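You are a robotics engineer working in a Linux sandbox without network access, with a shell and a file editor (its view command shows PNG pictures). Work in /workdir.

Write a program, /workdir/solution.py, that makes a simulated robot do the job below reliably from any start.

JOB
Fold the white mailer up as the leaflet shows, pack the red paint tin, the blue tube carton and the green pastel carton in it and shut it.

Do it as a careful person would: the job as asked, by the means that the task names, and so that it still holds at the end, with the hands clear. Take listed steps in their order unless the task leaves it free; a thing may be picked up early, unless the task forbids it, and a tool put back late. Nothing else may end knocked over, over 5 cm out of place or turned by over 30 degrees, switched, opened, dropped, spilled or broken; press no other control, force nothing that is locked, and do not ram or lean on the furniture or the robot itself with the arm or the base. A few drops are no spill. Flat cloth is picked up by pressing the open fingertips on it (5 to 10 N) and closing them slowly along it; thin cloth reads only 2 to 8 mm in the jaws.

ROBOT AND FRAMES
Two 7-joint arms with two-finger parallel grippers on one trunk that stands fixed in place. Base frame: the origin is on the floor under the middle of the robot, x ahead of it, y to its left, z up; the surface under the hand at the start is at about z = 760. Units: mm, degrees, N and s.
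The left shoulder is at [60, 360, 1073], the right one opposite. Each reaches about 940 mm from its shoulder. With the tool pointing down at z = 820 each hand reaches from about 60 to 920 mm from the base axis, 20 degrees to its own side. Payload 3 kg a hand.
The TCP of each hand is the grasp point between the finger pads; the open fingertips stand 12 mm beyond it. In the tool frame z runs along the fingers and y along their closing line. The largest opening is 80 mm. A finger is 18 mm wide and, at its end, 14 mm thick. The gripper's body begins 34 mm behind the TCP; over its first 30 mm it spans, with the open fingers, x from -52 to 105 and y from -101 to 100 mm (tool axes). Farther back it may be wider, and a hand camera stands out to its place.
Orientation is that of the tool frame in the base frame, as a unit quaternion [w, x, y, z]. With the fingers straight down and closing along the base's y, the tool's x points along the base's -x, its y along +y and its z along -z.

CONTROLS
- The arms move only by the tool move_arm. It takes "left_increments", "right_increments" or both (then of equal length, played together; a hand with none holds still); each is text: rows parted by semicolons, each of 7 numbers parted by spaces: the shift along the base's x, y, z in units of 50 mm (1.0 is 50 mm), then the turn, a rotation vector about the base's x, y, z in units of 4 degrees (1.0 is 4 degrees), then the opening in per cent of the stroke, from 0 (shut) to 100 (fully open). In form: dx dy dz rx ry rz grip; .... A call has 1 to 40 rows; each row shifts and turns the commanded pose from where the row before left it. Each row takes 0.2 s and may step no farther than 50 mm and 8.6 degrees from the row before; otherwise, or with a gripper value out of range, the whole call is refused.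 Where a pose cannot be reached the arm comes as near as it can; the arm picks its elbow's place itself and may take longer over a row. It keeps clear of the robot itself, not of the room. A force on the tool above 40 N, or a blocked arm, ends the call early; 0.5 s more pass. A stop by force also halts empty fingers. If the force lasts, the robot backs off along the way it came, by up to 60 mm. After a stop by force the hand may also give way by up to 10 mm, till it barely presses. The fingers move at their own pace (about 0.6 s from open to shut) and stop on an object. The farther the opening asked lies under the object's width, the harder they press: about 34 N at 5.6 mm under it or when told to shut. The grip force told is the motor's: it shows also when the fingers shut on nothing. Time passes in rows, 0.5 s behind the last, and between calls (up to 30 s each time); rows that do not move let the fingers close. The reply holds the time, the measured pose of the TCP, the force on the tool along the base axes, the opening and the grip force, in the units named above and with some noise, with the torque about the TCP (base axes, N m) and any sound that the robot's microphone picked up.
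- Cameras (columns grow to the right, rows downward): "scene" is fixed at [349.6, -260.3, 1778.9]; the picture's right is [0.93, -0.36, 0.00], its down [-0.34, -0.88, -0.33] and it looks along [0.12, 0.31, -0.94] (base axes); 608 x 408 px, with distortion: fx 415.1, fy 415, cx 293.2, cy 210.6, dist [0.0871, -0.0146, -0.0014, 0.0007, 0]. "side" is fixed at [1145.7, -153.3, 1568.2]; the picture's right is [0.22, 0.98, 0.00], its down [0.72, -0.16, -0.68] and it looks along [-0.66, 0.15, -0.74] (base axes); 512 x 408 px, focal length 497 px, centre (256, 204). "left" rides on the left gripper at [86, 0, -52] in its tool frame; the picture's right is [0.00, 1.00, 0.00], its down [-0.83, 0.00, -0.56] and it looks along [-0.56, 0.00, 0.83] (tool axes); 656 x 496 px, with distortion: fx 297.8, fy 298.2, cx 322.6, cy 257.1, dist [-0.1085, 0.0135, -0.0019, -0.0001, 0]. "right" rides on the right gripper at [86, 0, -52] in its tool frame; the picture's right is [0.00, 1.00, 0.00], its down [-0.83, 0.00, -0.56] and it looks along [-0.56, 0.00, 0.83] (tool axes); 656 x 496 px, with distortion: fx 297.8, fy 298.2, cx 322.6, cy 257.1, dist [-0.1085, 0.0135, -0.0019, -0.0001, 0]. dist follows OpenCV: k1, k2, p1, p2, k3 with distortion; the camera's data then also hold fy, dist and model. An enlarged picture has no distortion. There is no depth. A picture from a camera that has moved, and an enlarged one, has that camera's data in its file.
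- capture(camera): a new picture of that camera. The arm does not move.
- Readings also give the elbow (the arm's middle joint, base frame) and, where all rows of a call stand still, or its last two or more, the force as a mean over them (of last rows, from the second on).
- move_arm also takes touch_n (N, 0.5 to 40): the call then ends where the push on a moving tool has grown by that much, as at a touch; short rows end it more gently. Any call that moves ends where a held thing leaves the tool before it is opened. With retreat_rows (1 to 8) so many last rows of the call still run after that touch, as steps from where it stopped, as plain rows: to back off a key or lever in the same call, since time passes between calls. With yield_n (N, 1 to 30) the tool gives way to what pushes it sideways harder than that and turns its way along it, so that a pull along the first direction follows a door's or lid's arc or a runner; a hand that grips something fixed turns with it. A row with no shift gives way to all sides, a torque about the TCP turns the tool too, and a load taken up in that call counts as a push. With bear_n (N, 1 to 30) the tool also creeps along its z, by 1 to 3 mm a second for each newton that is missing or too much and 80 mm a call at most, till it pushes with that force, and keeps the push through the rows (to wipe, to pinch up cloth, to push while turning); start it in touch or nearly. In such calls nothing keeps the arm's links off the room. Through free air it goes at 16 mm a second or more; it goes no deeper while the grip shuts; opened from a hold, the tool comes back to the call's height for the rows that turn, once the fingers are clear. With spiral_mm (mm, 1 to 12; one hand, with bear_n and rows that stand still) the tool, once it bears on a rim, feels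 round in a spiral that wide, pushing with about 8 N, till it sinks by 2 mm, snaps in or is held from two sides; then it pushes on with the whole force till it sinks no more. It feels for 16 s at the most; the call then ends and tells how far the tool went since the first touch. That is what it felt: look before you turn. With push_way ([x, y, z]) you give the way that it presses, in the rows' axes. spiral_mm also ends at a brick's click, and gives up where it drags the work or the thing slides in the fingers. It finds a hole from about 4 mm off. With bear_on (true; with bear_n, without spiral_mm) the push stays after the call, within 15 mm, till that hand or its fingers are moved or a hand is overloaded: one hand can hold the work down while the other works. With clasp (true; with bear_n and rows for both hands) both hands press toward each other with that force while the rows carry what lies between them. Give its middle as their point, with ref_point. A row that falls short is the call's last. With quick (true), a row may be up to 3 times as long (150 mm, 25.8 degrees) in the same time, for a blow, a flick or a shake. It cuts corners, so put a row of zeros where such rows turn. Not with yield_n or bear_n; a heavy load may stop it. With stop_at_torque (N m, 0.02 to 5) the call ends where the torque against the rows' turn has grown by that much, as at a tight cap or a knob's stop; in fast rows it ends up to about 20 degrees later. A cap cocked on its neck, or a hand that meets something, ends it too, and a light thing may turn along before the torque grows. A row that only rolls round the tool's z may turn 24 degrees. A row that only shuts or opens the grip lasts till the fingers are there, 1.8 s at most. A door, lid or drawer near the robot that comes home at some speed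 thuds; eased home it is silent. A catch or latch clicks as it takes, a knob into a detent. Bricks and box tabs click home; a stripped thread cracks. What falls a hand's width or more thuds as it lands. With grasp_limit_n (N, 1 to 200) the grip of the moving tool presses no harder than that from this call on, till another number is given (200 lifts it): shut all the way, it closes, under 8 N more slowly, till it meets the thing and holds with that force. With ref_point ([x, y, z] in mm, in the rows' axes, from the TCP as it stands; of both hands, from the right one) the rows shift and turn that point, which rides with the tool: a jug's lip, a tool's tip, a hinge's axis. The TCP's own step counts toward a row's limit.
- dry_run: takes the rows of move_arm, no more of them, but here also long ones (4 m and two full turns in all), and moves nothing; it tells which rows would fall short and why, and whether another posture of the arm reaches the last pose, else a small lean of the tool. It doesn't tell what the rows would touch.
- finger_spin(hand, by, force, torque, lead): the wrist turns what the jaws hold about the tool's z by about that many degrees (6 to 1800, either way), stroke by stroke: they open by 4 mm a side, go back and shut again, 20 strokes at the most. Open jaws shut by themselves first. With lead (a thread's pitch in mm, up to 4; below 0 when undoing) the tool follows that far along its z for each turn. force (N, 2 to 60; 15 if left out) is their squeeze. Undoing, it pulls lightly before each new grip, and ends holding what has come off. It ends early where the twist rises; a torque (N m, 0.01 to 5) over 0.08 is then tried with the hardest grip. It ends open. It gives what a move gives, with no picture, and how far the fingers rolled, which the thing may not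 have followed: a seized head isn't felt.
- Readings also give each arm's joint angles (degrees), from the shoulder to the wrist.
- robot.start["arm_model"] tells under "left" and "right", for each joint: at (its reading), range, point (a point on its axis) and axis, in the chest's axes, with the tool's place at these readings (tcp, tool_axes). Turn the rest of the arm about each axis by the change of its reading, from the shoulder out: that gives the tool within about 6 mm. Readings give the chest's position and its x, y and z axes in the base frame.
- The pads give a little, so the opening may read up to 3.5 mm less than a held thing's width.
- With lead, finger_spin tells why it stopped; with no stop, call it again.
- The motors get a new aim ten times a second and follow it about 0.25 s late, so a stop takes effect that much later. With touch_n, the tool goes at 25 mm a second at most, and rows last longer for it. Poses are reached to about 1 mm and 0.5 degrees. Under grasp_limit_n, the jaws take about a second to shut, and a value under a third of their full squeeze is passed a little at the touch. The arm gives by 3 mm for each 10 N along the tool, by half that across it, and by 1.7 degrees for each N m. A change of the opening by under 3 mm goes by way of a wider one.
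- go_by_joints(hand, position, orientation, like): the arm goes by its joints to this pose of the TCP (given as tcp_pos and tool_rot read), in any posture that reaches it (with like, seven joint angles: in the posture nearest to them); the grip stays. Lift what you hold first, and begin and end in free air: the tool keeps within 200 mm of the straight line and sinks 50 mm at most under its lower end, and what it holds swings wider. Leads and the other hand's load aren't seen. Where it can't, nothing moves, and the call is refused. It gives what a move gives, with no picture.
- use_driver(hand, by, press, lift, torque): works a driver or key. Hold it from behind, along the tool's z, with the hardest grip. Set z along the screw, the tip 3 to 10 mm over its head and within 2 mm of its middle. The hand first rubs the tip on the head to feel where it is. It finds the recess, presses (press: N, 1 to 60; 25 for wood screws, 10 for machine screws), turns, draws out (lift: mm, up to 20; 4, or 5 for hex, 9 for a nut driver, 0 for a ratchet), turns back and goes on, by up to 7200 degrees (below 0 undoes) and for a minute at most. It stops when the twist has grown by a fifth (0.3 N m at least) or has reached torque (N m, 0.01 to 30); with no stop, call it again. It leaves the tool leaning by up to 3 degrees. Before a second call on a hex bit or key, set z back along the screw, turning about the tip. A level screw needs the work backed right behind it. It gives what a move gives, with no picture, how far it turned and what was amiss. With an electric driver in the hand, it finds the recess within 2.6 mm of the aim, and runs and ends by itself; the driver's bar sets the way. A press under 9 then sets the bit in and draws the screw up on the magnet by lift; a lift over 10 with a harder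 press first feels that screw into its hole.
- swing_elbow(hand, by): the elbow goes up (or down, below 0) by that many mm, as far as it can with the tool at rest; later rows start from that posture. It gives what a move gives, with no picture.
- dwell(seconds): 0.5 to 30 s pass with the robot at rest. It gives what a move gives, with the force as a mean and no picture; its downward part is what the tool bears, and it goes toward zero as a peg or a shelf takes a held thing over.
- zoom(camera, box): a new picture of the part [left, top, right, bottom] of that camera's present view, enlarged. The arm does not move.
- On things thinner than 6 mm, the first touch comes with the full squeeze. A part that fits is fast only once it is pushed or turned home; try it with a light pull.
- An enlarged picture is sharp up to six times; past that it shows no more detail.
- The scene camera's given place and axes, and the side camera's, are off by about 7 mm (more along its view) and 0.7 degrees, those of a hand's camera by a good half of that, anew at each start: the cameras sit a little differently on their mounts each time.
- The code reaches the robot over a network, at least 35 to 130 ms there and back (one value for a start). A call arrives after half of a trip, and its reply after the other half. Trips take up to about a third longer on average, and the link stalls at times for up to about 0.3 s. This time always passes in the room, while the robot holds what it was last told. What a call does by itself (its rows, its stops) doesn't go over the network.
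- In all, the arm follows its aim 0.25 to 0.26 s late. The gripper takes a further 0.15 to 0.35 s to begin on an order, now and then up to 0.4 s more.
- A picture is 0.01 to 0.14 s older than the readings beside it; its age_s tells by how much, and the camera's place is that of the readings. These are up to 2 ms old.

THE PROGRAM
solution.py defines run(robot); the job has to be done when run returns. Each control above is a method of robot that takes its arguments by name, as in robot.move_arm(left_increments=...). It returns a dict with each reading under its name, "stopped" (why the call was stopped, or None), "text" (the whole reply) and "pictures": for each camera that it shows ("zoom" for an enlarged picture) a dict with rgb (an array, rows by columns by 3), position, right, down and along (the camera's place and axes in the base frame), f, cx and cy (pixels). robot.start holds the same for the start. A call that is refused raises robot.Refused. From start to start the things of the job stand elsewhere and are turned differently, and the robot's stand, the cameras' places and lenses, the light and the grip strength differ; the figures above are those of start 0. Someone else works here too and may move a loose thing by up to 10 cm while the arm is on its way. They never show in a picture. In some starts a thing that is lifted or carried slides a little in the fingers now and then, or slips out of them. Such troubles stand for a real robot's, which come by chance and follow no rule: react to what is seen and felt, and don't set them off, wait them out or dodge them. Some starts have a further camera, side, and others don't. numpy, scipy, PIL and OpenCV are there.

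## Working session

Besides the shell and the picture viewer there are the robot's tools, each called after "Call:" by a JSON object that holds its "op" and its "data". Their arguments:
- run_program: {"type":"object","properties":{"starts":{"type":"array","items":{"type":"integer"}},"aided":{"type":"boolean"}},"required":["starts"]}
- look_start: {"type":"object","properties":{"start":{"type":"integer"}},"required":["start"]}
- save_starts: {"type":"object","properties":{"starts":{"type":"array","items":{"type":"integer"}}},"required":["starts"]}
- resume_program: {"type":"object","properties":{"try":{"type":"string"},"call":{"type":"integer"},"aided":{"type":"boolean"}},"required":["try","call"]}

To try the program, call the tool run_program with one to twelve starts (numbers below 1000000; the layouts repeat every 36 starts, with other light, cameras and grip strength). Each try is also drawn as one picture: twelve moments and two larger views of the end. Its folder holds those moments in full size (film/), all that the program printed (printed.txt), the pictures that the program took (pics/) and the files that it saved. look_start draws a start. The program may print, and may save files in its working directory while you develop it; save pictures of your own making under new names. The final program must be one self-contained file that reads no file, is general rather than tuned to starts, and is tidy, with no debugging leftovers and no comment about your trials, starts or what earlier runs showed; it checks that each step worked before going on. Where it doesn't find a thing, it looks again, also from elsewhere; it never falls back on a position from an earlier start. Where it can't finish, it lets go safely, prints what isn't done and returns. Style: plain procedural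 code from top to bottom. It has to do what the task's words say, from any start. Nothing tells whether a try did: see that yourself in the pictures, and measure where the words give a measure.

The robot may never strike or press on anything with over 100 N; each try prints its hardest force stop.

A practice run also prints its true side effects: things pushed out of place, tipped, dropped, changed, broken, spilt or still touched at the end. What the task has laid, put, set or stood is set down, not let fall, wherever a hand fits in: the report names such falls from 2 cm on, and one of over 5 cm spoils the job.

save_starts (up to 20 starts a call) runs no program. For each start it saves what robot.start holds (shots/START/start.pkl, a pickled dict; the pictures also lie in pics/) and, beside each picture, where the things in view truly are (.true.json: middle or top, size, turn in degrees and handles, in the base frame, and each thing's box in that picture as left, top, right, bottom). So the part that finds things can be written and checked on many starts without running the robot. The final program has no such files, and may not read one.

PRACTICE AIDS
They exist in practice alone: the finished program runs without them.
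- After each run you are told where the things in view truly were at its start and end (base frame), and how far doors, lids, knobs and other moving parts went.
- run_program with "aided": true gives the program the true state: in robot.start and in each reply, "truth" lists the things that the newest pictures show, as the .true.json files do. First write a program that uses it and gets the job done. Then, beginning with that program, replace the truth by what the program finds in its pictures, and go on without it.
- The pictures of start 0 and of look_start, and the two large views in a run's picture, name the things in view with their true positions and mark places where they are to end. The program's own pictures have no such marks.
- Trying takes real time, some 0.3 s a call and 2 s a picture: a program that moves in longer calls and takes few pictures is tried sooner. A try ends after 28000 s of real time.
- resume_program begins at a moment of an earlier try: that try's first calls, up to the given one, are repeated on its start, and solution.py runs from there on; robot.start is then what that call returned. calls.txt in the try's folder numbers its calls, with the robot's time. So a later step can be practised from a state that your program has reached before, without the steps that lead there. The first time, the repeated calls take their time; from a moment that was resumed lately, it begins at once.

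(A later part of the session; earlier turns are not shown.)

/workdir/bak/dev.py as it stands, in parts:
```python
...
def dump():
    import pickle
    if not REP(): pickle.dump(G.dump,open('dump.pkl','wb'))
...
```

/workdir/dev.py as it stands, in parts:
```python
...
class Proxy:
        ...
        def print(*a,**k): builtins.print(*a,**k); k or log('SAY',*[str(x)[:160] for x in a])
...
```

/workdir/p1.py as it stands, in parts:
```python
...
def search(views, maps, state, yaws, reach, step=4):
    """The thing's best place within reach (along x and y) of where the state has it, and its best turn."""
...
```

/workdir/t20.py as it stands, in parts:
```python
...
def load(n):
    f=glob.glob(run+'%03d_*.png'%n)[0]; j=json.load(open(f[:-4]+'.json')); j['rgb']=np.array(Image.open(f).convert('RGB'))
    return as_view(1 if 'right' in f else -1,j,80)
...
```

```bash
cd /workdir; cat p0.py; cat dv.py; cat s5.py; cat mk.sh
```

```text
"""Fold the white mailer as its leaflet shows, pack the tin and the two cartons in it and shut it.

A hand is named by s: 1 is the right one, -1 the left one. The mailer's frame has its origin under the middle of its
floor, x along its long side, y toward the lid and z up. For the left hand x is mirrored, so that one routine serves
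both sides. Lengths are in mm, angles in degrees, forces in N.
"""
import re
from itertools import combinations, permutations, product
from types import SimpleNamespace

import cv2
import numpy as np
from scipy.ndimage import gaussian_filter
from scipy.optimize import least_squares
from scipy.spatial.transform import Rotation as Rot

TABLE = 760
HAND = {1: 'right', -1: 'left'}
ITEMS = {'red paint tin': (110, 44, 18), 'blue tube carton': (82, 42, 17), 'green pastel carton': (52, 40, 17)}
DOWN = np.diag([-1., 1, -1])                              # the tool pointing down, its camera toward the robot
UPRIGHT = np.array([[0., -1, 0], [-1, 0, 0], [0, 0, -1]])  # the same in the mailer's frame
STAY = (None, None, None)                                 # a waypoint is (position, axes, opening); None keeps it
# Postures of the arms. The wrists work best with the elbows out, but a wall may stand close by on the right.
UP, ASLANT, OUT = [8, 0, 5, 138, 0, 43, -32], [-76, 25, 91, 135, -33, 50, -8], [-75, 40, 92, 133, -48, 59, 2]
LINE = 80                                                 # so the mailer is finished this far to the left
G = SimpleNamespace()                                     # the robot, its last reply and what is known of the scene


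class Mishap(Exception):
    """This attempt at a step has gone wrong."""


class Unfinished(Exception):
    """The job cannot be finished."""


# ---------------------------------------------------------------- geometry

def V(*a): return np.array(a, float)
def sin(a): return np.sin(np.radians(a))
def cos(a): return np.cos(np.radians(a))
def rx(a): return Rot.from_euler('x', a, degrees=True).as_matrix()
def ry(a): return Rot.from_euler('y', a, degrees=True).as_matrix()
def rz(a): return Rot.from_euler('z', a, degrees=True).as_matrix()
def wrap(a, period=360): return (a + period / 2) % period - period / 2
def place(state): return V(state['x'], state['y'], TABLE)
def mailer_axes(): return rz(G.box['yaw'])


def pose(s, p, spin=0, tx=0, ty=0, at=(0, 0, 0), grip=None):
    """The waypoint that puts a point of the fingers at p in the mailer's frame.

    The point lies at `at` from the middle of the fingertips, before the hand leans. With spin 0 the jaws close along
    x and the camera is to the front; with 90 they close along y and the camera is outward. The hand's top leans to
    the front by tx and outward by ty.
    """
    frame, lean = mailer_axes() @ np.diag([s, 1., 1]), rx(tx) @ ry(ty)
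    tcp = V(*p) + lean @ (V(0, 0, 12) - at)
    return place(G.box) + frame @ tcp, frame @ lean @ rz(spin) @ UPRIGHT @ np.diag([1., s, 1]), grip


def beside(s, p, pitch=0, at=(0, 0, 0), grip=None):
    """The same for a hand that lies on its side, pointing inward with its camera up."""
    return pose(s, p, -90, pitch, 75, at, grip)


def finger_point(s, at, spin=0):
    """Where the hand, as commanded, has that point of its fingers, in the mailer's frame."""
    p, R, _ = G.aim[s]
    offset = R @ np.diag([1., s, 1]) @ UPRIGHT.T @ (rz(-spin) @ at - (0, 0, 12))
    return mailer_axes().T @ (p + offset - place(G.box)) * (s, 1, 1)


def way(s, d): return mailer_axes() @ V(s * d[0], d[1], d[2])
def shift(s, d): return G.aim[s][0] + way(s, d), None, None
def opening(mm): return None, None, mm


# ---------------------------------------------------------------- moving the arms

def reading(s, name): return np.array(G.reply[HAND[s] + '_' + name], float)
def width(s): return float(reading(s, 'gripper_width'))
def force(s): return reading(s, 'wrist_force')


def take_aim_from_readings(s, grip):
    """The commanded pose is the measured one, less what the arm gives under its load."""
    R, F = Rot.from_quat(np.roll(reading(s, 'tool_rot'), -1)).as_matrix(), force(s)
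    G.aim[s] = reading(s, 'tcp_pos') - .15 * F - .15 * R[:, 2] * (R[:, 2] @ F), R, grip


def interpolate(now, waypoints, step, turn):
    poses = []
    for waypoint in waypoints:
        p, R, grip = goal = [old if new is None else new for old, new in zip(now, waypoint)]
        spin = Rot.from_matrix(R @ now[1].T).as_rotvec()
        n = max(1, int(np.ceil(max(np.linalg.norm(p - now[0]) / step, np.degrees(np.linalg.norm(spin)) / turn) - 1e-6)))
        poses += [(now[0] + (p - now[0]) * k / n, Rot.from_rotvec(spin * k / n).as_matrix() @ now[1], grip)
                  for k in range(1, n + 1)]
        now = goal
    return poses


def as_rows(now, poses):
    rows = []
    for before, (p, R, grip) in zip([now] + poses, poses):
        spin = np.degrees(Rot.from_matrix(R @ before[1].T).as_rotvec())
        rows.append(' '.join('%.5f' % x for x in [*(p - before[0]) / 50, *spin / 4, grip / .8]))
    return ';'.join(rows)


def both(paths, step=40, turn=8, carrying=False, **options):
    """Take the hands through their waypoints together. Tells whether a touch that was asked for ended the move."""
    poses = {s: interpolate(G.aim[s], path, step, turn) for s, path in paths.items()}
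    length = max(map(len, poses.values()))
    poses = {s: path + path[-1:] * (length - len(path)) for s, path in poses.items()}
    G.reply = G.robot.move_arm(**{HAND[s] + '_increments': as_rows(G.aim[s], poses[s][:40]) for s in poses}, **options)
    G.clicks += G.reply.get('heard', '').count('click')
    stopped, short = G.reply['stopped'] or '', 'out of reach' in G.reply['text']
    row = re.search(r'row (\d+)', stopped)
    done = int(row.group(1)) if row else min(length, 40)
    for s in poses:
        G.aim[s] = poses[s][done - 1]
        astray = np.linalg.norm(force(s)) < 2 < np.linalg.norm(reading(s, 'tcp_pos') - G.aim[s][0])
        if stopped or short or astray or 'bear_n' in options:
            take_aim_from_readings(s, G.aim[s][2])
    if 'left the tool' in stopped:
        if carrying:
            raise Mishap('what the hand held slipped out')
        done -= 1
    elif stopped and 'touch_n' in options:
        return True
    elif stopped:
        raise Mishap(stopped)
    return done < length and both({s: poses[s][done:] for s in poses}, step, turn, carrying, **options)


def move(s, *waypoints, **options):
    return both({s: waypoints}, **options)


def take_posture(s, waypoint, joints):
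    """Go to the waypoint in the posture nearest to these joint angles. A way isn't always found at the first asking."""
    quaternion = np.roll(Rot.from_matrix(waypoint[1]).as_quat(), 1)
    for _ in range(6):
        try:
            G.reply = G.robot.go_by_joints(hand=HAND[s], position=list(waypoint[0]), orientation=list(quaternion), like=joints)
            return take_aim_from_readings(s, G.aim[s][2])
        except G.robot.Refused:
            move(s, (G.aim[s][0] + (0, 0, 12), None, None))
    raise Mishap('the arm finds no way into its posture')


def home(*hands, elbows=None):
    """Take the hands to their own sides, and the arms into the posture last asked for."""
    G.elbows = elbows or G.elbows
    rest = {s: (V(540, G.line - 250 * s, TABLE + 200), rz(45 * s) @ DOWN, None) for s in hands}
    upright = {s: [rest[s]] for s in hands if G.aim[s][1][2, 2] < -.5}
    if upright:
        both(upright)
    for s in hands:
        if np.abs(reading(s, 'joint angles') - G.elbows).max() > 12:
            take_posture(s, rest[s], G.elbows)


def lie_down(s):
    take_posture(s, beside(s, (210, 20, 170)), [-10, 35, 20, 125, 85, 60, 25])


def press(s, newtons):
    """Bear down with this force until the hand next moves."""
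    for push in (5, newtons, newtons, newtons):
        move(s, *[STAY] * 4, bear_n=push, push_way=[0, 0, -1], bear_on=True)
        if push == newtons and force(s)[2] > .7 * newtons:
            return
    raise Mishap('the hand finds nothing to bear on')


def back_off():
    """Let go of whatever is held or touched, and take both hands clear."""
    for s in sorted(HAND, key=lambda s: -G.aim[s][0][2]):
        for leg in ('open', 'draw back', 'rise', 'home'):
            p, R, _ = G.aim[s]
            try:
                if leg == 'open':
                    move(s, opening(min(80, width(s) + 16)), STAY, grasp_limit_n=200)
                elif leg == 'draw back' and p[2] < TABLE + 190:
                    move(s, (p - 70 * R[:, 2], None, None), step=15)
                elif leg == 'rise' and p[2] < TABLE + 260:
                    move(s, (V(p[0], p[1] - 50 * s, TABLE + 260), None, None), step=20)
                elif leg == 'home':
                    home(s)
            except (Mishap, G.robot.Refused) as trouble:
                print('While backing off:', trouble)


# dv.py run_start a b keys [p]   : angles (and poses with p) from dump
import sys,glob,pickle,numpy as np
from scipy.spatial.transform import Rotation as Rot
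D=pickle.load(open(sorted(glob.glob('runs/%s/**/dump.pkl'%sys.argv[1],recursive=True))[-1],'rb'))
a,b=int(sys.argv[2]),int(sys.argv[3]); keys=sys.argv[4].split(','); P=len(sys.argv)>5
def sh(k): k=k.replace('white mailer ',''); return ''.join(w[0] for w in k.split()) if ' ' in k else k
f=lambda v:'('+' '.join('%.0f'%x for x in v).replace('-0','0')+')'
for d in D:
    if not a<=d['n']<=b: continue
    T={sh(t['name']):t for t in d.get('truth',[])}; o='%d%s:'%(d['n'],d['tag'])
    for k in keys:
        t=T.get(k)
        o+=' -' if t is None else ' %.0f'%t['now'] if 'now' in t else ' '+f(d['R'].T@(t['centre']-d['c']))+'%.0f/%.0f'%((t['yaw']-np.degrees(np.arctan2(d['R'][1,0],d['R'][0,0]))+180)%360-180,t.get('tilt',0))
    if P:
        for s in d['hands']:
            h='right' if s==1 else 'left'; q=d[h+'_tool_rot']; R=Rot.from_quat([*q[1:],q[0]]).as_matrix()
            o+=' %s%s F%s w%.1f'%(h[0],f(d['R'].T@(d[h+'_tcp_pos']+12*R[:,2]-d['c'])*(s,1,1)),f(d['R'].T@d[h+'_wrist_force']*(s,1,1)),d[h+'_gripper_width'])
        if d['stopped']: o+=' STOP'+('' if 'touch_n' in d['kw'] else d['stopped'][9:75])
    print(o,end='\n' if P else ' | ')
D.override=False
_hst=hold_side_top
def hold_side_top(s):
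    k=int(round(D.x0))%4; off=(0,5,-3,8)[k]; log('INJECT holder',off)
    d=way(s,(off,0,0)); G.box['x']+=d[0]; G.box['y']+=d[1]
    try: _hst(s)
    finally: G.box['x']-=d[0]; G.box['y']-=d[1]
_run0=run
def run(robot):
    D.x0=[t for t in robot.start['truth'] if t['name']=='white mailer'][0]['centre'][0]; _run0(robot)
#!/bin/bash
cat p0.py p1.py p2.py p3.py dev.py "$@" > solution.py
```

```bash
cd /workdir; python3 dv.py 046_start72 452 480 wm,lid,tf p; echo; python3 dv.py 046_start37 455 475 wm,lid,tf p; grep -n -i "stopped" runs/046_start37/printed.txt runs/046_start72/printed.txt | head
```

```text
452home: (0 -2 1)-0/0 - - r(252 -58 188) F(0 0 1) w79.8 l(247 -66 186) F(0 0 0) w80.1
453home: (0 -2 1)-0/0 - - r(252 -58 188) F(-1 0 0) w79.8
454home: (0 -2 1)-0/0 - - l(248 -64 188) F(-1 0 0) w80.1
455lie_down: (5 -2 1)-0/0 - - l(211 21 171) F(0 0 -1) w80.1
456hold_side_top: (5 -2 1)-0/0 -53 58 l(119 -7 99) F(0 0 0) w50.1
457hold_side_top: (5 -2 1)-0/0 -53 - l(85 -6 80) F(0 -1 0) w50.1
458hold_side_top: (5 -2 1)-0/0 -53 - l(83 -9 71) F(-1 0 1) w50.1 STOP
459press: (5 -2 1)-0/0 -53 - l(83 -9 69) F(1 -1 7) w50.1
460press: (5 -2 1)-0/0 -53 - l(83 -9 69) F(2 -3 17) w49.8
461lie_down: (0 -2 1)-0/0 -53 - r(210 19 170) F(0 1 -1) w79.8
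462shut: (0 -2 1)-0/0 -53 - r(131 148 73) F(0 0 0) w0.0 STOPn row 7 (right hand): the force on the tool passed its limit at 40
463back_off: (0 -2 1)-0/0 -53 - r(130 148 73) F(0 0 1) w15.9
464back_off: (0 -2 1)-0/0 -53 - r(198 149 93) F(0 0 1) w15.9
465back_off: (1 -2 1)-0/0 -53 - r(248 150 256) F(0 1 0) w15.9
466home: (1 -2 1)-0/0 -53 - r(251 -59 188) F(0 0 -1) w15.9
467back_off: (1 -2 1)-0/0 -53 - l(88 -9 69) F(0 0 1) w66.0
468back_off: (1 -2 1)-0/0 -53 58 l(159 -8 72) F(0 0 0) w66.0
469back_off: (1 -2 1)-0/0 - - l(209 -10 259) F(0 0 0) w66.0
470home: (1 -2 1)-0/0 - - l(249 -65 188) F(0 0 -1) w66.0
471run: (1 -2 1)-0/0 -53 58 r(150 -19 329) F(0 1 0) w79.5 l(147 -22 327) F(1 -1 -1) w79.7
472run: (1 -2 1)-0/0 -53 58
473run: (1 -2 1)-0/0 -53 58
474run: (1 -2 1)-0/0 - - r(151 -109 328) F(0 0 0) w79.5 l(151 -113 330) F(-1 0 0) w79.7
475run: (1 -2 1)-0/0 - -
476run: (1 -2 1)-0/0 - -
477run: (1 -2 1)-0/0 -53 58 r(149 40 327) F(0 0 0) w79.5 l(151 37 326) F(1 0 0) w79.7
478run: (1 -2 1)-0/0 -53 58
479run: (1 -2 1)-0/0 -53 58
480home: (0 -2 1)0/0 - - r(251 -56 188) F(0 0 1) w79.5 l(248 -68 186) F(0 0 0) w79.7

455pack_all: (0 -4 3)-0/1 -54 58
456home: (0 -3 3)-0/1 - - r(246 -21 187) F(1 0 0) w79.9 l(255 -17 189) F(0 0 -1) w79.6
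457home: (0 -3 3)-0/1 - - r(245 -20 188) F(1 0 0) w79.9
458home: (0 -3 3)-0/1 - - l(255 -16 188) F(0 1 0) w79.6
459lie_down: (0 -3 3)-0/1 - - l(210 20 170) F(0 1 -1) w79.6
460hold_side_top: (0 -3 3)-0/1 -54 58 l(119 -8 99) F(-1 0 0) w49.5
461hold_side_top: (0 -3 3)-0/1 -54 - l(83 -7 79) F(0 0 0) w49.5
462hold_side_top: (0 -3 3)-0/1 -54 - l(83 -7 72) F(2 0 2) w49.5 STOP
463press: (0 -3 3)-0/1 -54 - l(83 -7 72) F(1 -1 4) w49.2
464press: (0 -3 3)-0/1 -54 - l(82 -7 72) F(0 -1 18) w48.9
465lie_down: (0 -3 3)-0/1 -54 - r(210 20 170) F(0 0 0) w79.9
466shut: (0 -2 3)-0/1 -54 - r(132 150 74) F(0 0 0) w0.3 STOPn row 7 (right hand): the force on the tool passed its limit at 40
467back_off: (0 -2 3)-0/1 -54 - r(132 150 74) F(0 0 -1) w16.0
468back_off: (0 -2 3)-0/1 -54 - r(200 149 93) F(0 0 0) w16.0
469back_off: (0 -2 3)-0/1 -54 - r(250 150 258) F(0 0 0) w16.0
470home: (0 -2 3)-0/1 -54 - r(245 -20 188) F(0 0 0) w16.0
471back_off: (0 -2 3)-0/1 -54 - l(82 -7 72) F(0 1 0) w65.3
472back_off: (0 -2 3)-0/1 -54 - l(153 -8 74) F(1 -1 0) w65.3
473back_off: (0 -2 3)-0/1 - - l(203 -6 260) F(1 0 0) w65.3
474home: (0 -2 3)-0/1 - - l(255 -17 188) F(0 0 0) w65.3
475run: (0 -2 3)-0/1 -54 58 r(150 -20 328) F(0 0 0) w80.0 l(150 -20 328) F(0 0 0) w80.1
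runs/046_start37/printed.txt:1:Trying to shut the lid: stopped in row 7 (right hand): the force on the tool passed its limit at 40 N (the readings are from after the stop); the commanded pose is now the measured one
runs/046_start72/printed.txt:1:Trying to shut the lid: stopped in row 7 (right hand): the force on the tool passed its limit at 40 N (the readings are from after the stop); the commanded pose is now the measured one
```

```bash
cd /workdir; ls runs/046_start72; sed -n 455,470p runs/046_start72/calls.txt | cut -c1-260; cat lq
```

```text
calls.txt
dump.pkl
film
film.png
log.txt
looks.pkl
pics
printed.txt
solution.py
455 883.7 s go_by_joints
456 885.1 s move_arm
457 886.1 s move_arm
458 888.1 s move_arm
459 889.5 s move_arm
460 890.9 s move_arm
461 894.5 s go_by_joints
462 896.4 s move_arm
463 897.4 s move_arm
464 899.0 s move_arm
465 901.4 s move_arm
466 904.6 s go_by_joints
467 906.0 s move_arm
468 907.6 s move_arm
469 910.2 s move_arm
470 913.8 s go_by_joints
#!/bin/bash
# lq RUN : troubles only
for d in /workdir/runs/$1*; do echo -n "${d##*_}: "; python3 - $d/log.txt <<'F'
import sys,re
o=[]
for l in open(sys.argv[1]):
    l=l.strip()
    if l[0]=='L':
        m=re.search(r'q(\S+) e\((\S+) (\S+) (\S+)\)',l); w=l.split()
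        x=[a for a in w if re.match(r'(fw|bw|[lr]lw|lid|tf|[lr]wt)=',a) and '?' not in a]
        if not m or float(m[1])<.6 or max(abs(float(m[i])) for i in(2,3))>3 or abs(float(m[4]))>1.5: o.append(' '.join(w[:1]+w[2:6]))
        o+=x
    elif l[0]=='I': o.append(l)
    elif l[0]=='#':
        if 'changed by as much' in l or 'shut STOP' in l and 'left the tool' in l: continue
        if 'STOP' in l or 'reach' in l: o.append(' '.join(l.split()[:2])+('!' if 'STOP' in l else ' reach'))
print(' '.join(o))
F
done
```

```bash
cd /workdir; cat > fs.py <<'E'
import glob,pickle,numpy as np,re
for f in sorted(glob.glob('runs/0[34][0-9]_*/dump.pkl')):
    if f<'runs/035': continue
    D=pickle.load(open(f,'rb')); prev=None
    for d in D:
        st=d.get('stopped')
        if st and 'limit' in st:
            h='right' if 'right' in st else 'left'
            print(f.split('/')[1],d['n'],d['tag'],re.search(r'row \d+',st).group(0) if 'row' in st else '',h,'w %.1f'%d[h+'_gripper_width'],'prev w %.1f'%prev[h+'_gripper_width'],'|F| %.1f'%np.linalg.norm(d[h+'_wrist_force']), re.findall(r'at \d+ N',st))
        if 'left_gripper_width' in d: prev=d
E
python3 fs.py
```

```text
035_start13 152 slide row 2 right w 13.6 prev w 0.1 |F| 3.3 ['at 45 N']
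035_start13 176 slide row 21 right w 0.2 prev w 0.2 |F| 6.0 ['at 49 N']
035_start16 88 front_wall row 7 left w 1.6 prev w 0.0 |F| 1.6 ['at 40 N']
035_start16 111 front_wall row 5 left w 0.0 prev w 0.0 |F| 2.5 ['at 44 N']
035_start16 134 front_wall row 5 left w 2.3 prev w 0.0 |F| 1.4 ['at 40 N']
036_start22 302 lock_side row 3 left w 24.1 prev w 34.2 |F| 6.5 ['at 41 N']
036_start28 304 lock_side row 3 left w 55.4 prev w 55.5 |F| 3.5 ['at 44 N']
036_start28 333 lock_side row 7 right w 7.2 prev w 2.8 |F| 3.3 ['at 41 N']
036_start3 156 meet_edge row 4 right w 30.2 prev w 30.2 |F| 1.1 ['at 40 N']
036_start8 90 front_wall row 7 right w 79.6 prev w 79.2 |F| 2.8 ['at 40 N']
036_start8 266 hold_front row 12 right w 30.7 prev w 80.0 |F| 3.5 ['at 40 N']
037_start2 328 meet_edge row 4 right w 29.9 prev w 29.9 |F| 0.5 ['at 40 N']
037_start28 310 roll_side row 13 left w 47.9 prev w 0.0 |F| 6.0 ['at 50 N']
037_start33 307 lock_side row 7 right w 5.3 prev w 2.9 |F| 4.2 ['at 45 N']
037_start33 374 roll_side row 13 right w 47.9 prev w 0.1 |F| 5.2 ['at 46 N']
037_start8 231 roll_side row 13 left w 48.1 prev w 0.0 |F| 2.0 ['at 54 N']
039_start14 271 meet_edge row 4 right w 29.9 prev w 29.9 |F| 0.7 ['at 40 N']
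041_start32 322 meet_edge row 4 right w 30.3 prev w 30.3 |F| 0.8 ['at 40 N']
041_start577 82 slide row 6 left w 13.9 prev w 0.1 |F| 0.6 ['at 40 N']
041_start613 64 slide row 7 left w 13.5 prev w 0.2 |F| 3.3 ['at 40 N']
046_start37 274 meet_edge row 4 right w 30.2 prev w 30.2 |F| 1.7 ['at 40 N']
046_start37 466 shut row 7 right w 0.3 prev w 79.9 |F| 0.4 ['at 40 N']
046_start72 462 shut row 7 right w 0.0 prev w 79.8 |F| 0.3 ['at 40 N']
```

```bash
cd /workdir; cat p2.py; cat dev.py
```

```text
# ---------------------------------------------------------------- handling the items

def above(item, tips, grip=None):
    return place(item) + (0, 0, 12 + tips), rz(item['yaw']) @ DOWN, grip


def clearance(item, xs, ys):
    """How far the nearest other item is from a grid of points, given in this item's frame."""
    points = V(*product(xs, ys, (0,))) @ rz(item['yaw']).T + place(item)
    return min(((np.abs((points - place(other)) @ rz(other['yaw'])) - V(*ITEMS[name]) / 2)[:, :2].max(1).min()
                for name, other in G.items.items() if name != item['name']), default=99)


def finger_room(item):
    half = ITEMS[item['name']][1] / 2
    return clearance(item, (-9, 0, 9), (-half - 23, -half - 8, half + 8, half + 23))


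def glance(s, waypoint, item, reach):
    """Find the item from the waypoint or, as a glare may hide it there, from places near it. Also gives the view."""
    p, R, grip = waypoint
    for aside in ((0, 0, 0), (0, -55 * s, -40), (-55, 0, -40)):
        move(s, (p + R @ aside, R, grip), STAY)
        view = take_view(s)
        found = fit_item([view], item, (reach, reach))
        if found:
            break
    return found, view


def sight(s, name, tips, spin):
    """Go over the item and look at it and its neighbours. Tells how far it lies from where the hand has gone, or None."""
    item = G.items[name]
    item['yaw'] = wrap(item['yaw'] - s * spin, 180) + s * spin
    found, view = glance(s, above(item, tips, 80), item, 130)
    for other in list(G.items.values()):
        if other is not item and tips > 100 and np.linalg.norm(place(other) - place(item)) < 200:
            G.items[other['name']] = fit_item([view], other, (130, 130), .85) or other
    if found:
        found['yaw'] = wrap(found['yaw'] - item['yaw'], 180) + item['yaw']
        G.items[name] = found
    return found and np.linalg.norm(place(found) - place(item))


def push_free(s, name):
    """Push the item along its length to where the fingers have room beside it."""
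    item, half = G.items[name], ITEMS[name][0] / 2
    def moved(d): return dict(item, x=item['x'] + d * cos(item['yaw']), y=item['y'] + d * sin(item['yaw']))
    def merit(d):
        behind = clearance(item, -np.sign(d) * (half + V(5, 23)), (-19, 0, 19))
        ahead = clearance(item, np.sign(d) * half + np.linspace(0, d, 6), (-20, 0, 20))
        return (min(2, behind), 60 < moved(d)['x'] - G.edge < 270, min(0, ahead) + min(12, finger_room(moved(d))),
                np.linalg.norm(place(moved(d)) - place(G.box)) - 1.5 * abs(d))
    d = max((d for d in range(-120, 121, 10) if abs(d) > 20), key=merit)
    start = -np.sign(d) * (half + 14)
    move(s, above(moved(start), 90, 8), above(moved(start), 28))
    if not move(s, above(moved(start), 6), step=5, touch_n=4):
        move(s, above(moved(start + d + 5 * np.sign(d)), 6), step=6, touch_n=10)
        G.items[name] = moved(d)
    move(s, (G.aim[s][0] + place(moved(-4 * np.sign(d))) - place(item), None, None), shift(s, (0, 0, 120)))


def pick(s, name, tips, spin):
    """Grip the item across its middle and lift it a little."""
    missed = 0
    for _ in range(9):
        off = sight(s, name, 150, spin)
        if off is None:
            look_for(name)
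        elif off < 25 and (missed > 1 or finger_room(G.items[name]) < 2):
            push_free(s, name)
            missed = 0
        elif off < 25:
            off = sight(s, name, 60, spin)
            if off is None or off > 6:
                move(s, shift(s, (0, 0, 90)))
                continue
            item, wide = G.items[name], ITEMS[name][1]
            move(s, above(item, 28, wide + 16))
            if not move(s, above(item, tips), step=5, touch_n=4):
                move(s, opening(0), STAY, STAY)
                if wide - 5 < width(s) < wide + 2:
                    return move(s, above(item, 30), step=15, carrying=True)
            move(s, opening(wide + 24), STAY, shift(s, (0, 0, 120)))
            missed += 1
    raise Unfinished('the %s cannot be picked up' % name)


def check_held(s, name):
    if width(s) < ITEMS[name][1] - 6:
        raise Mishap('the %s slipped out' % name)


def out_of_the_way(item):
    length, wide, _ = ITEMS[item['name']]
    reach = (length * abs(sin(item['yaw'])) + wide * abs(cos(item['yaw']))) / 2
    gap = place(item) - place(G.box) - mailer_axes() @ V(0, 55, 0)
    return abs(item['y'] - LINE / 2) > 365 + LINE / 2 + reach and abs(gap[1]) > 240 + reach and np.linalg.norm(gap) > 250 + reach


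def park(name):
    """Set the item down toward the table's end, clear of the folding."""
    item = G.items[name]
    s = -1 if item['y'] > (place(G.box) + mailer_axes() @ V(0, 55, 0))[1] else 1
    spots = [dict(item, x=G.edge + x, y=-s * y, yaw=0) for x in range(75, 240, 30) for y in range(400, 620, 20)]
    spots = [spot for spot in spots if out_of_the_way(spot)
             and all(np.linalg.norm(place(spot) - place(G.items[other])) > 115 for other in ITEMS if other != name)]
    spot = min(spots, key=lambda spot: np.linalg.norm(place(spot) - place(item)) + abs(spot['y']))
    pick(s, name, 5, 20)
    move(s, above(spot, 30), step=25, carrying=True)
    check_held(s, name)
    move(s, above(spot, 5.5), step=5, touch_n=4, carrying=True)
    move(s, opening(width(s) + 16), STAY, STAY, above(spot, 130))
    G.items[name] = spot


def clear_room():
    """Move aside the items that lie where the mailer is folded."""
    for _ in range(9):
        home(1, -1, elbows=ASLANT)
        names = [name for name in ITEMS if not out_of_the_way(G.items[name])]
        if not names:
            return
        name = max(names, key=lambda name: (min(3, finger_room(G.items[name])), abs(G.items[name]['y'])))
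        try:
            park(name)
        except Mishap as trouble:
            print('Moving the %s aside: %s' % (name, trouble))
            back_off()
            look_for(name)
    raise Unfinished('there is no room to fold the mailer')


def in_box(s, name):
    """Whether the hand sees the item lying in the mailer."""
    expected = dict(G.items[name], x=G.box['x'], y=G.box['y'], level=G.level)
    found, _ = glance(s, pose(s, (0, -20, 170), 20, grip=80), expected, 60)
    return found and (np.abs(mailer_axes().T @ (place(found) - place(G.box))) < (66, 42, 1)).all()


def pack(s, name):
    """Lay the item lengthwise on what is in the mailer. The hand leans to the front to pass the lid."""
    low = max(26.5, G.level + 13)
    def at(x, y, z): return pose(s, (x, y, z), 90, 12)
    pick(s, name, 7, 75)
    move(s, at(230, -20, 40), at(170, -5, 98), at(0, -5, 98), at(0, 7, low + 16), step=35, carrying=True)
    check_held(s, name)
    move(s, at(0, 8.5, low), step=4, touch_n=4, carrying=True)
    move(s, opening(width(s) + 6), STAY, STAY, at(0, 4, low + 24), at(0, -8, 90), at(0, -40, 130), step=30)


# ---- dev wrapper: records calls, logs vision against the truth, may override
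import sys,pickle,time
np.set_printoptions(precision=1, suppress=True, linewidth=160)
D=SimpleNamespace(n=0,dump=[],true={},when={},looks=[],caps=0,extra=False,override=True,rep=False,verbose=False,stop=None,last={})
NAMES={'front wall':'front','back wall':'back','lid':'lid','tuck flap':'flap'}
for _w,_s in (('left',-1),('right',1)):
    for _a,_b in (('front ear','front ear'),('back ear','back ear'),('lid wing','wing'),('outer wall','outer'),('wall top','top'),('inner wall','inner')): NAMES[_w+' '+_a]=(_b,_s)
SHORT={v:(''.join(w[0] for w in k.split()) if ' ' in k else k) for k,v in NAMES.items()}
def log(*a):
    if D.rep: print(*a)
    else:
        with open('log.txt','a') as f: print(*a,file=f)
def fm(v,d=0): return '('+' '.join('%.*f'%(d,x) for x in v)+')'
def note(r):
    for t in r.get('truth',[]): D.true[t['name']]=t; D.when[t['name']]=D.n
def true_box(since=0):
    b={}; m=D.true.get('white mailer')
    if m and D.when['white mailer']>=since: b=dict(x=m['centre'][0],y=m['centre'][1],yaw=m['yaw'])
    for k,v in NAMES.items():
        if D.when.get('white mailer '+k,-1)>=since: b[v]=D.true['white mailer '+k]['now']
    return b
def true_item(name,level=0):
    t=D.true.get(name); return t and dict(name=name,x=t['centre'][0],y=t['centre'][1],yaw=t['yaw'],level=level)
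def caller():
    f=sys._getframe(2); o=[]
    while f and len(o)<2:
        if f.f_code.co_name not in('both','move','call','<lambda>','take_view','view_from','take_posture','achieve','look','<listcomp>'): o.append(f.f_code.co_name)
        f=f.f_back
    return o[0]
def save(): 
    if not D.rep: pickle.dump(D.dump,open('dump.pkl','wb')); pickle.dump(D.looks,open('looks.pkl','wb'))
class Proxy:
    def __init__(s,robot): s.r=robot; s.start=robot.start; s.Refused=robot.Refused; D.rep=type(robot).__module__=='rep'; note(robot.start)
    def __getattr__(s,name):
        def call(**kw):
            r=getattr(s.r,name)(**kw); D.n+=1; note(r); D.caps+=name=='capture'; tag=caller()
            hands=[h for h in HAND if HAND[h]+'_increments' in kw or kw.get('hand')==HAND[h]]; has=getattr(G,'box',None)
            D.dump.append(dict({k:v for k,v in r.items() if k!='pictures'},n=D.n,tag=tag,c=place(G.box) if has else V(0,0,760),R=mailer_axes() if has else np.eye(3),cmd=dict(G.aim),hands=hands,kw={k:v for k,v in kw.items() if 'incr' not in k}))
            e=[l[-150:] for l in r['text'].split('\n') if 'reach' in l.lower()]
            if r['stopped'] and ('touch_n' not in kw or tag!='meet_edge'): e.append('STOP '+r['stopped'][:90])
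            if D.rep: e+=['%s:%.0f'%kv for kv in s.r.touch.items() if kv[1]>.3 and (not ('pad' in kv[0] and (kv[1]<12 or '>fw' in kv[0])) or ':' in kv[0].split('>')[1])]; s.r.touch={}
            if D.verbose and has:
                A=true_box(D.n); ch={SHORT[k]:a for k,a in A.items() if k in SHORT and abs(a-D.last.get(SHORT[k],0))>1.9}; D.last.update(ch)
                for h in hands:
                    R=Rot.from_quat(np.roll(r[HAND[h]+'_tool_rot'],-1)).as_matrix()
                    e.insert(0,'%s%s F%s w%.1f'%(HAND[h][0],fm(mailer_axes().T@(r[HAND[h]+'_tcp_pos']+12*R[:,2]-place(G.box))*(h,1,1),1),fm(mailer_axes().T@r[HAND[h]+'_wrist_force']*(h,1,1),1),r[HAND[h]+'_gripper_width']))
                e.insert(0,' '.join('%s=%.0f'%kv for kv in ch.items())+' |')
            if e: log('#%d %s'%(D.n,tag),*e,r.get('heard',''))
            return r
        return call
_fit_mailer,_fit_item,_look,_run=fit_mailer,fit_item,look,run
def record(kind,views,state,args,res,tb):
    D.looks.append(dict(kind=kind,n=D.n,caps=[v.cap for v in views],gaps=[v.gap for v in views],state=dict(state),args=args,res=res and dict(res),truth=tb,mount=dict(G.mount),edge=G.edge,white=dict(G.white)))
_take_view=take_view
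def take_view(s):
    if D.rep: return None
    v=_take_view(s); v.cap=D.caps-1; v.gap=width(s); v.n=D.n; return v
_agreement=agreement
def agreement(*a):
    q=_agreement(*a); G.quality=max(G.quality,q); return q
def fit_mailer(views,state,reach,turn,unsure=()):
    G.quality=0
    if D.rep: b={**state,**{k:v for k,v in true_box().items() if k in('x','y','yaw','front','back','lid','flap',*unsure)}}; b['x']+=D.err[0]; b['y']+=D.err[1]; b['yaw']+=D.err[2]; log('STATE',' '.join('%s=%.0f'%(SHORT[k],a) for k,a in true_box().items() if k in SHORT and abs(a)>1)); return b
    t=time.time(); res=_fit_mailer(views,state,reach,turn,unsure); tb=true_box(views[0].n-1); t=time.time()-t; more=[]
    if D.extra and len(views)==2:
        middle=place(G.box)+mailer_axes()@V(0,0 if G.box['back'] else 55,0)
        for ahead,spin in D.extra: more+=view_from(min(middle[0]+ahead,640),middle[1],150,spin)
        tb=true_box(views[0].n-1)
    record('mailer',views+more,state,(reach,turn,unsure),res,tb)
    o='L%d t%.0f q%.2f'%(D.n,G.reply['t'],G.quality)
    if res and 'x' in tb: e=V(res['x']-tb['x'],res['y']-tb['y'],wrap(res['yaw']-tb['yaw'])); o+=' e'+fm(e,1)
    elif res: o+=fm([res['x'],res['y'],res['yaw']])
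    keys=[k for k in SHORT if (k in unsure or k in tb and abs(tb[k]-(res or state)[k])>7) or not tb and k in('back','lid','flap') and state['back']]
    log(o,' '.join('%s=%s/%s'%(SHORT[k],'%.0f'%(res or state)[k],'%.0f'%tb[k] if k in tb else '?') for k in keys))
    if D.override and 'x' in tb:
        if not res or np.abs(e).max()>3.5: log('OVERRIDE pose'); res={**state,**tb}
        for k in unsure:
            if abs(res[k]-tb.get(k,state[k]))>12: log('OVERRIDE',k); res[k]=tb.get(k,state[k])
    save(); return res
def fit_item(views,state,reach,least=.6):
    G.quality=0
    if D.rep: return true_item(state['name'],state['level'])
    res=_fit_item(views,state,reach,least); t=true_item(state['name'],state['level']); fresh=t and D.when[state['name']]>=views[0].n-1
    record('item',views,state,(reach,least),res,t if fresh else None)
    e=V(res['x']-t['x'],res['y']-t['y'],wrap(res['yaw']-t['yaw'],180)) if res and fresh else None
    if not res and least<.85 or e is not None and np.abs(e).max()>3.9 or res and G.quality<.7: log('I%d %s q%.2f'%(D.n,state['name'][:3],G.quality),'none' if e is None else fm(e,1))
    if D.override and fresh and (not res or np.abs(e).max()>6): log('OVERRIDE item'); return t
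    return res
def run(robot):
    global print
    if not D.__dict__.get('err'): D.err=(0,0,0)
    if type(robot).__module__!='rep':
        import builtins
        def print(*a,**k): builtins.print(*a,**k); k or log('SAY',*[str(x)[:160] for x in a])
    try: (D.__dict__.get('main') or _run)(Proxy(robot))
    finally: save()
```

```bash
cd /workdir; cat > fs2.py <<'E'
import sys,pickle,numpy as np
np.set_printoptions(precision=1,suppress=True,linewidth=170)
for run in sys.argv[1:]:
    D=pickle.load(open('runs/%s/dump.pkl'%run,'rb'))
    for i,d in enumerate(D):
        if d['tag']=='shut' and D[i-1]['tag']=='lie_down':
            for e in (D[i-1],d):
                print(run,e['n'],e['tag'],'t',e['t'],np.array(e['right_tcp_pos']),np.array(e['right_joint angles']),np.array(e['right_elbow']),e['right_gripper_width'],e['right_finger_force'],bool(e['stopped']))
            if d['stopped']: print(d['text'][:900])
E
python3 fs2.py 046_start72 046_start37 046_start42 046_start46
```

```text
046_start72 461 lie_down t 894.5 [ 618.3 -141.2  933.4] [ -3.6  26.6   8.7 118.2  82.7  71.7  37.3] [ 276.1 -362.1 1319.1] 79.8 0.0 False
046_start72 462 shut t 896.4 [748.4 -63.  836.6] [ 3.6 58.2  9.6 78.9 79.7 67.2 45.7] [ 369.7 -327.2 1169.7] 0.0 0.0 True
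t: 896.4
left_tcp_pos: [594.2, 181.3, 829.8]
left_tool_rot: [-0.492, -0.507, 0.516, -0.484]
left_wrist_force: [-1.1, 1.3, 2.2]
left_torque: [-0.01, 0.01, 0.04]
left_gripper_width: 49.9
left_finger_force: 0.1
left_joint angles: [-19.3, 45.9, 17.7, 113.4, 76.9, 79.0, 24.0]
left_elbow: [336.1, 429.4, 1234.8]
right_tcp_pos: [748.4, -63.0, 836.6]
right_tool_rot: [-0.428, 0.561, 0.563, 0.43]
right_wrist_force: [0.0, 0.0, -0.3]
right_torque: [-0.01, 0.0, 0.04]
right_gripper_width: 0.0
right_finger_force: 0.0
right_joint angles: [3.6, 58.2, 9.6, 78.9, 79.7, 67.2, 45.7]
right_elbow: [369.7, -327.2, 1169.7]
right joints allow a turn about the tool's z of: [70.0, -260.0]
chest position: [-0.0, 0.3, 1073.0]
chest axes: [[1.0, 0.0001, 0.0], [-0.0001, 1.0, -0.0001], [0.0, 0.0001, 1.0]]
stops so far: 1, the hardest at 40 N
stopped in row 7 (right hand): the force on the tool passed its limit at 40 N (t
046_start72 489 lie_down t 942.7 [ 615.7 -142.2  933.5] [ -3.9  26.    9.  119.2  83.5  71.3  36.6] [ 273.2 -361.  1320.5] 79.5 0.2 False
046_start72 490 shut t 945.5 [755.5   5.2 834.3] [ 8.4 62.3 12.1 72.4 81.7 61.  48.7] [ 373.  -295.3 1150.6] 0.2 23.3 False
046_start37 465 lie_down t 880.4 [ 579.3 -146.5  933.5] [-14.6  23.3  19.7 125.2  79.8  69.4  34.7] [ 255.9 -382.4 1331.2] 79.9 0.1 False
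046_start37 466 shut t 882.2 [709.  -67.9 837. ] [-4.1 53.9 18.8 89.5 75.6 62.9 41.4] [ 363.5 -358.3 1193.9] 0.3 0.2 True
t: 882.2
left_tcp_pos: [550.3, 169.2, 832.4]
left_tool_rot: [-0.486, -0.505, 0.512, -0.496]
left_wrist_force: [-1.3, 1.1, 2.4]
left_torque: [-0.03, -0.04, 0.0]
left_gripper_width: 49.5
left_finger_force: 0.0
left_joint angles: [-19.9, 41.7, 18.7, 122.5, 80.4, 78.0, 17.8]
left_elbow: [322.1, 427.0, 1256.9]
right_tcp_pos: [709.0, -67.9, 837.0]
right_tool_rot: [-0.435, 0.555, 0.565, 0.429]
right_wrist_force: [0.1, 0.3, 0.3]
right_torque: [0.0, -0.03, -0.02]
right_gripper_width: 0.3
right_finger_force: 0.2
right_joint angles: [-4.1, 53.9, 18.8, 89.5, 75.6, 62.9, 41.4]
right_elbow: [363.5, -358.3, 1193.9]
right joints allow a turn about the tool's z of: [70.0, -290.0]
chest position: [-0.1, 0.3, 1073.1]
chest axes: [[1.0, 0.0001, 0.0], [-0.0001, 1.0, -0.0001], [0.0, 0.0001, 1.0]]
stops so far: 2, the hardest at 40 N
stopped in row 7 (right hand): the force on the tool passed its limit at 40 N
046_start37 493 lie_down t 927.2 [ 579.5 -147.3  933.2] [-14.9  23.2  20.  125.5  80.2  69.1  34.5] [ 257.4 -383.6 1332.3] 80.0 0.0 False
046_start37 494 shut t 929.1 [713.4   3.7 833.2] [ 1.4 57.9 21.2 83.7 77.5 57.  43.8] [ 367.9 -323.3 1178. ] 0.1 18.6 False
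046_start42 445 lie_down t 851.6 [ 601.6 -140.   933.7] [ -6.9  24.6  12.5 121.8  83.1  70.   35.6] [ 264.4 -365.9 1328.4] 80.0 0.0 False
046_start42 446 shut t 853.7 [739.4   4.6 832.1] [ 6.3 60.1 15.  77.5 81.8 59.3 45.8] [ 369.2 -304.  1161.7] 0.1 23.5 False
046_start46 471 lie_down t 883.0 [ 618.  -146.5  933.7] [ -4.2  26.1   8.8 118.8  83.   71.4  37. ] [ 269.2 -364.1 1318.6] 80.0 0.1 False
046_start46 472 shut t 884.9 [757.   -3.  832.9] [ 7.7 62.2 12.  72.9 82.  61.4 48. ] [ 372.1 -298.4 1151. ] 0.1 20.7 False
```

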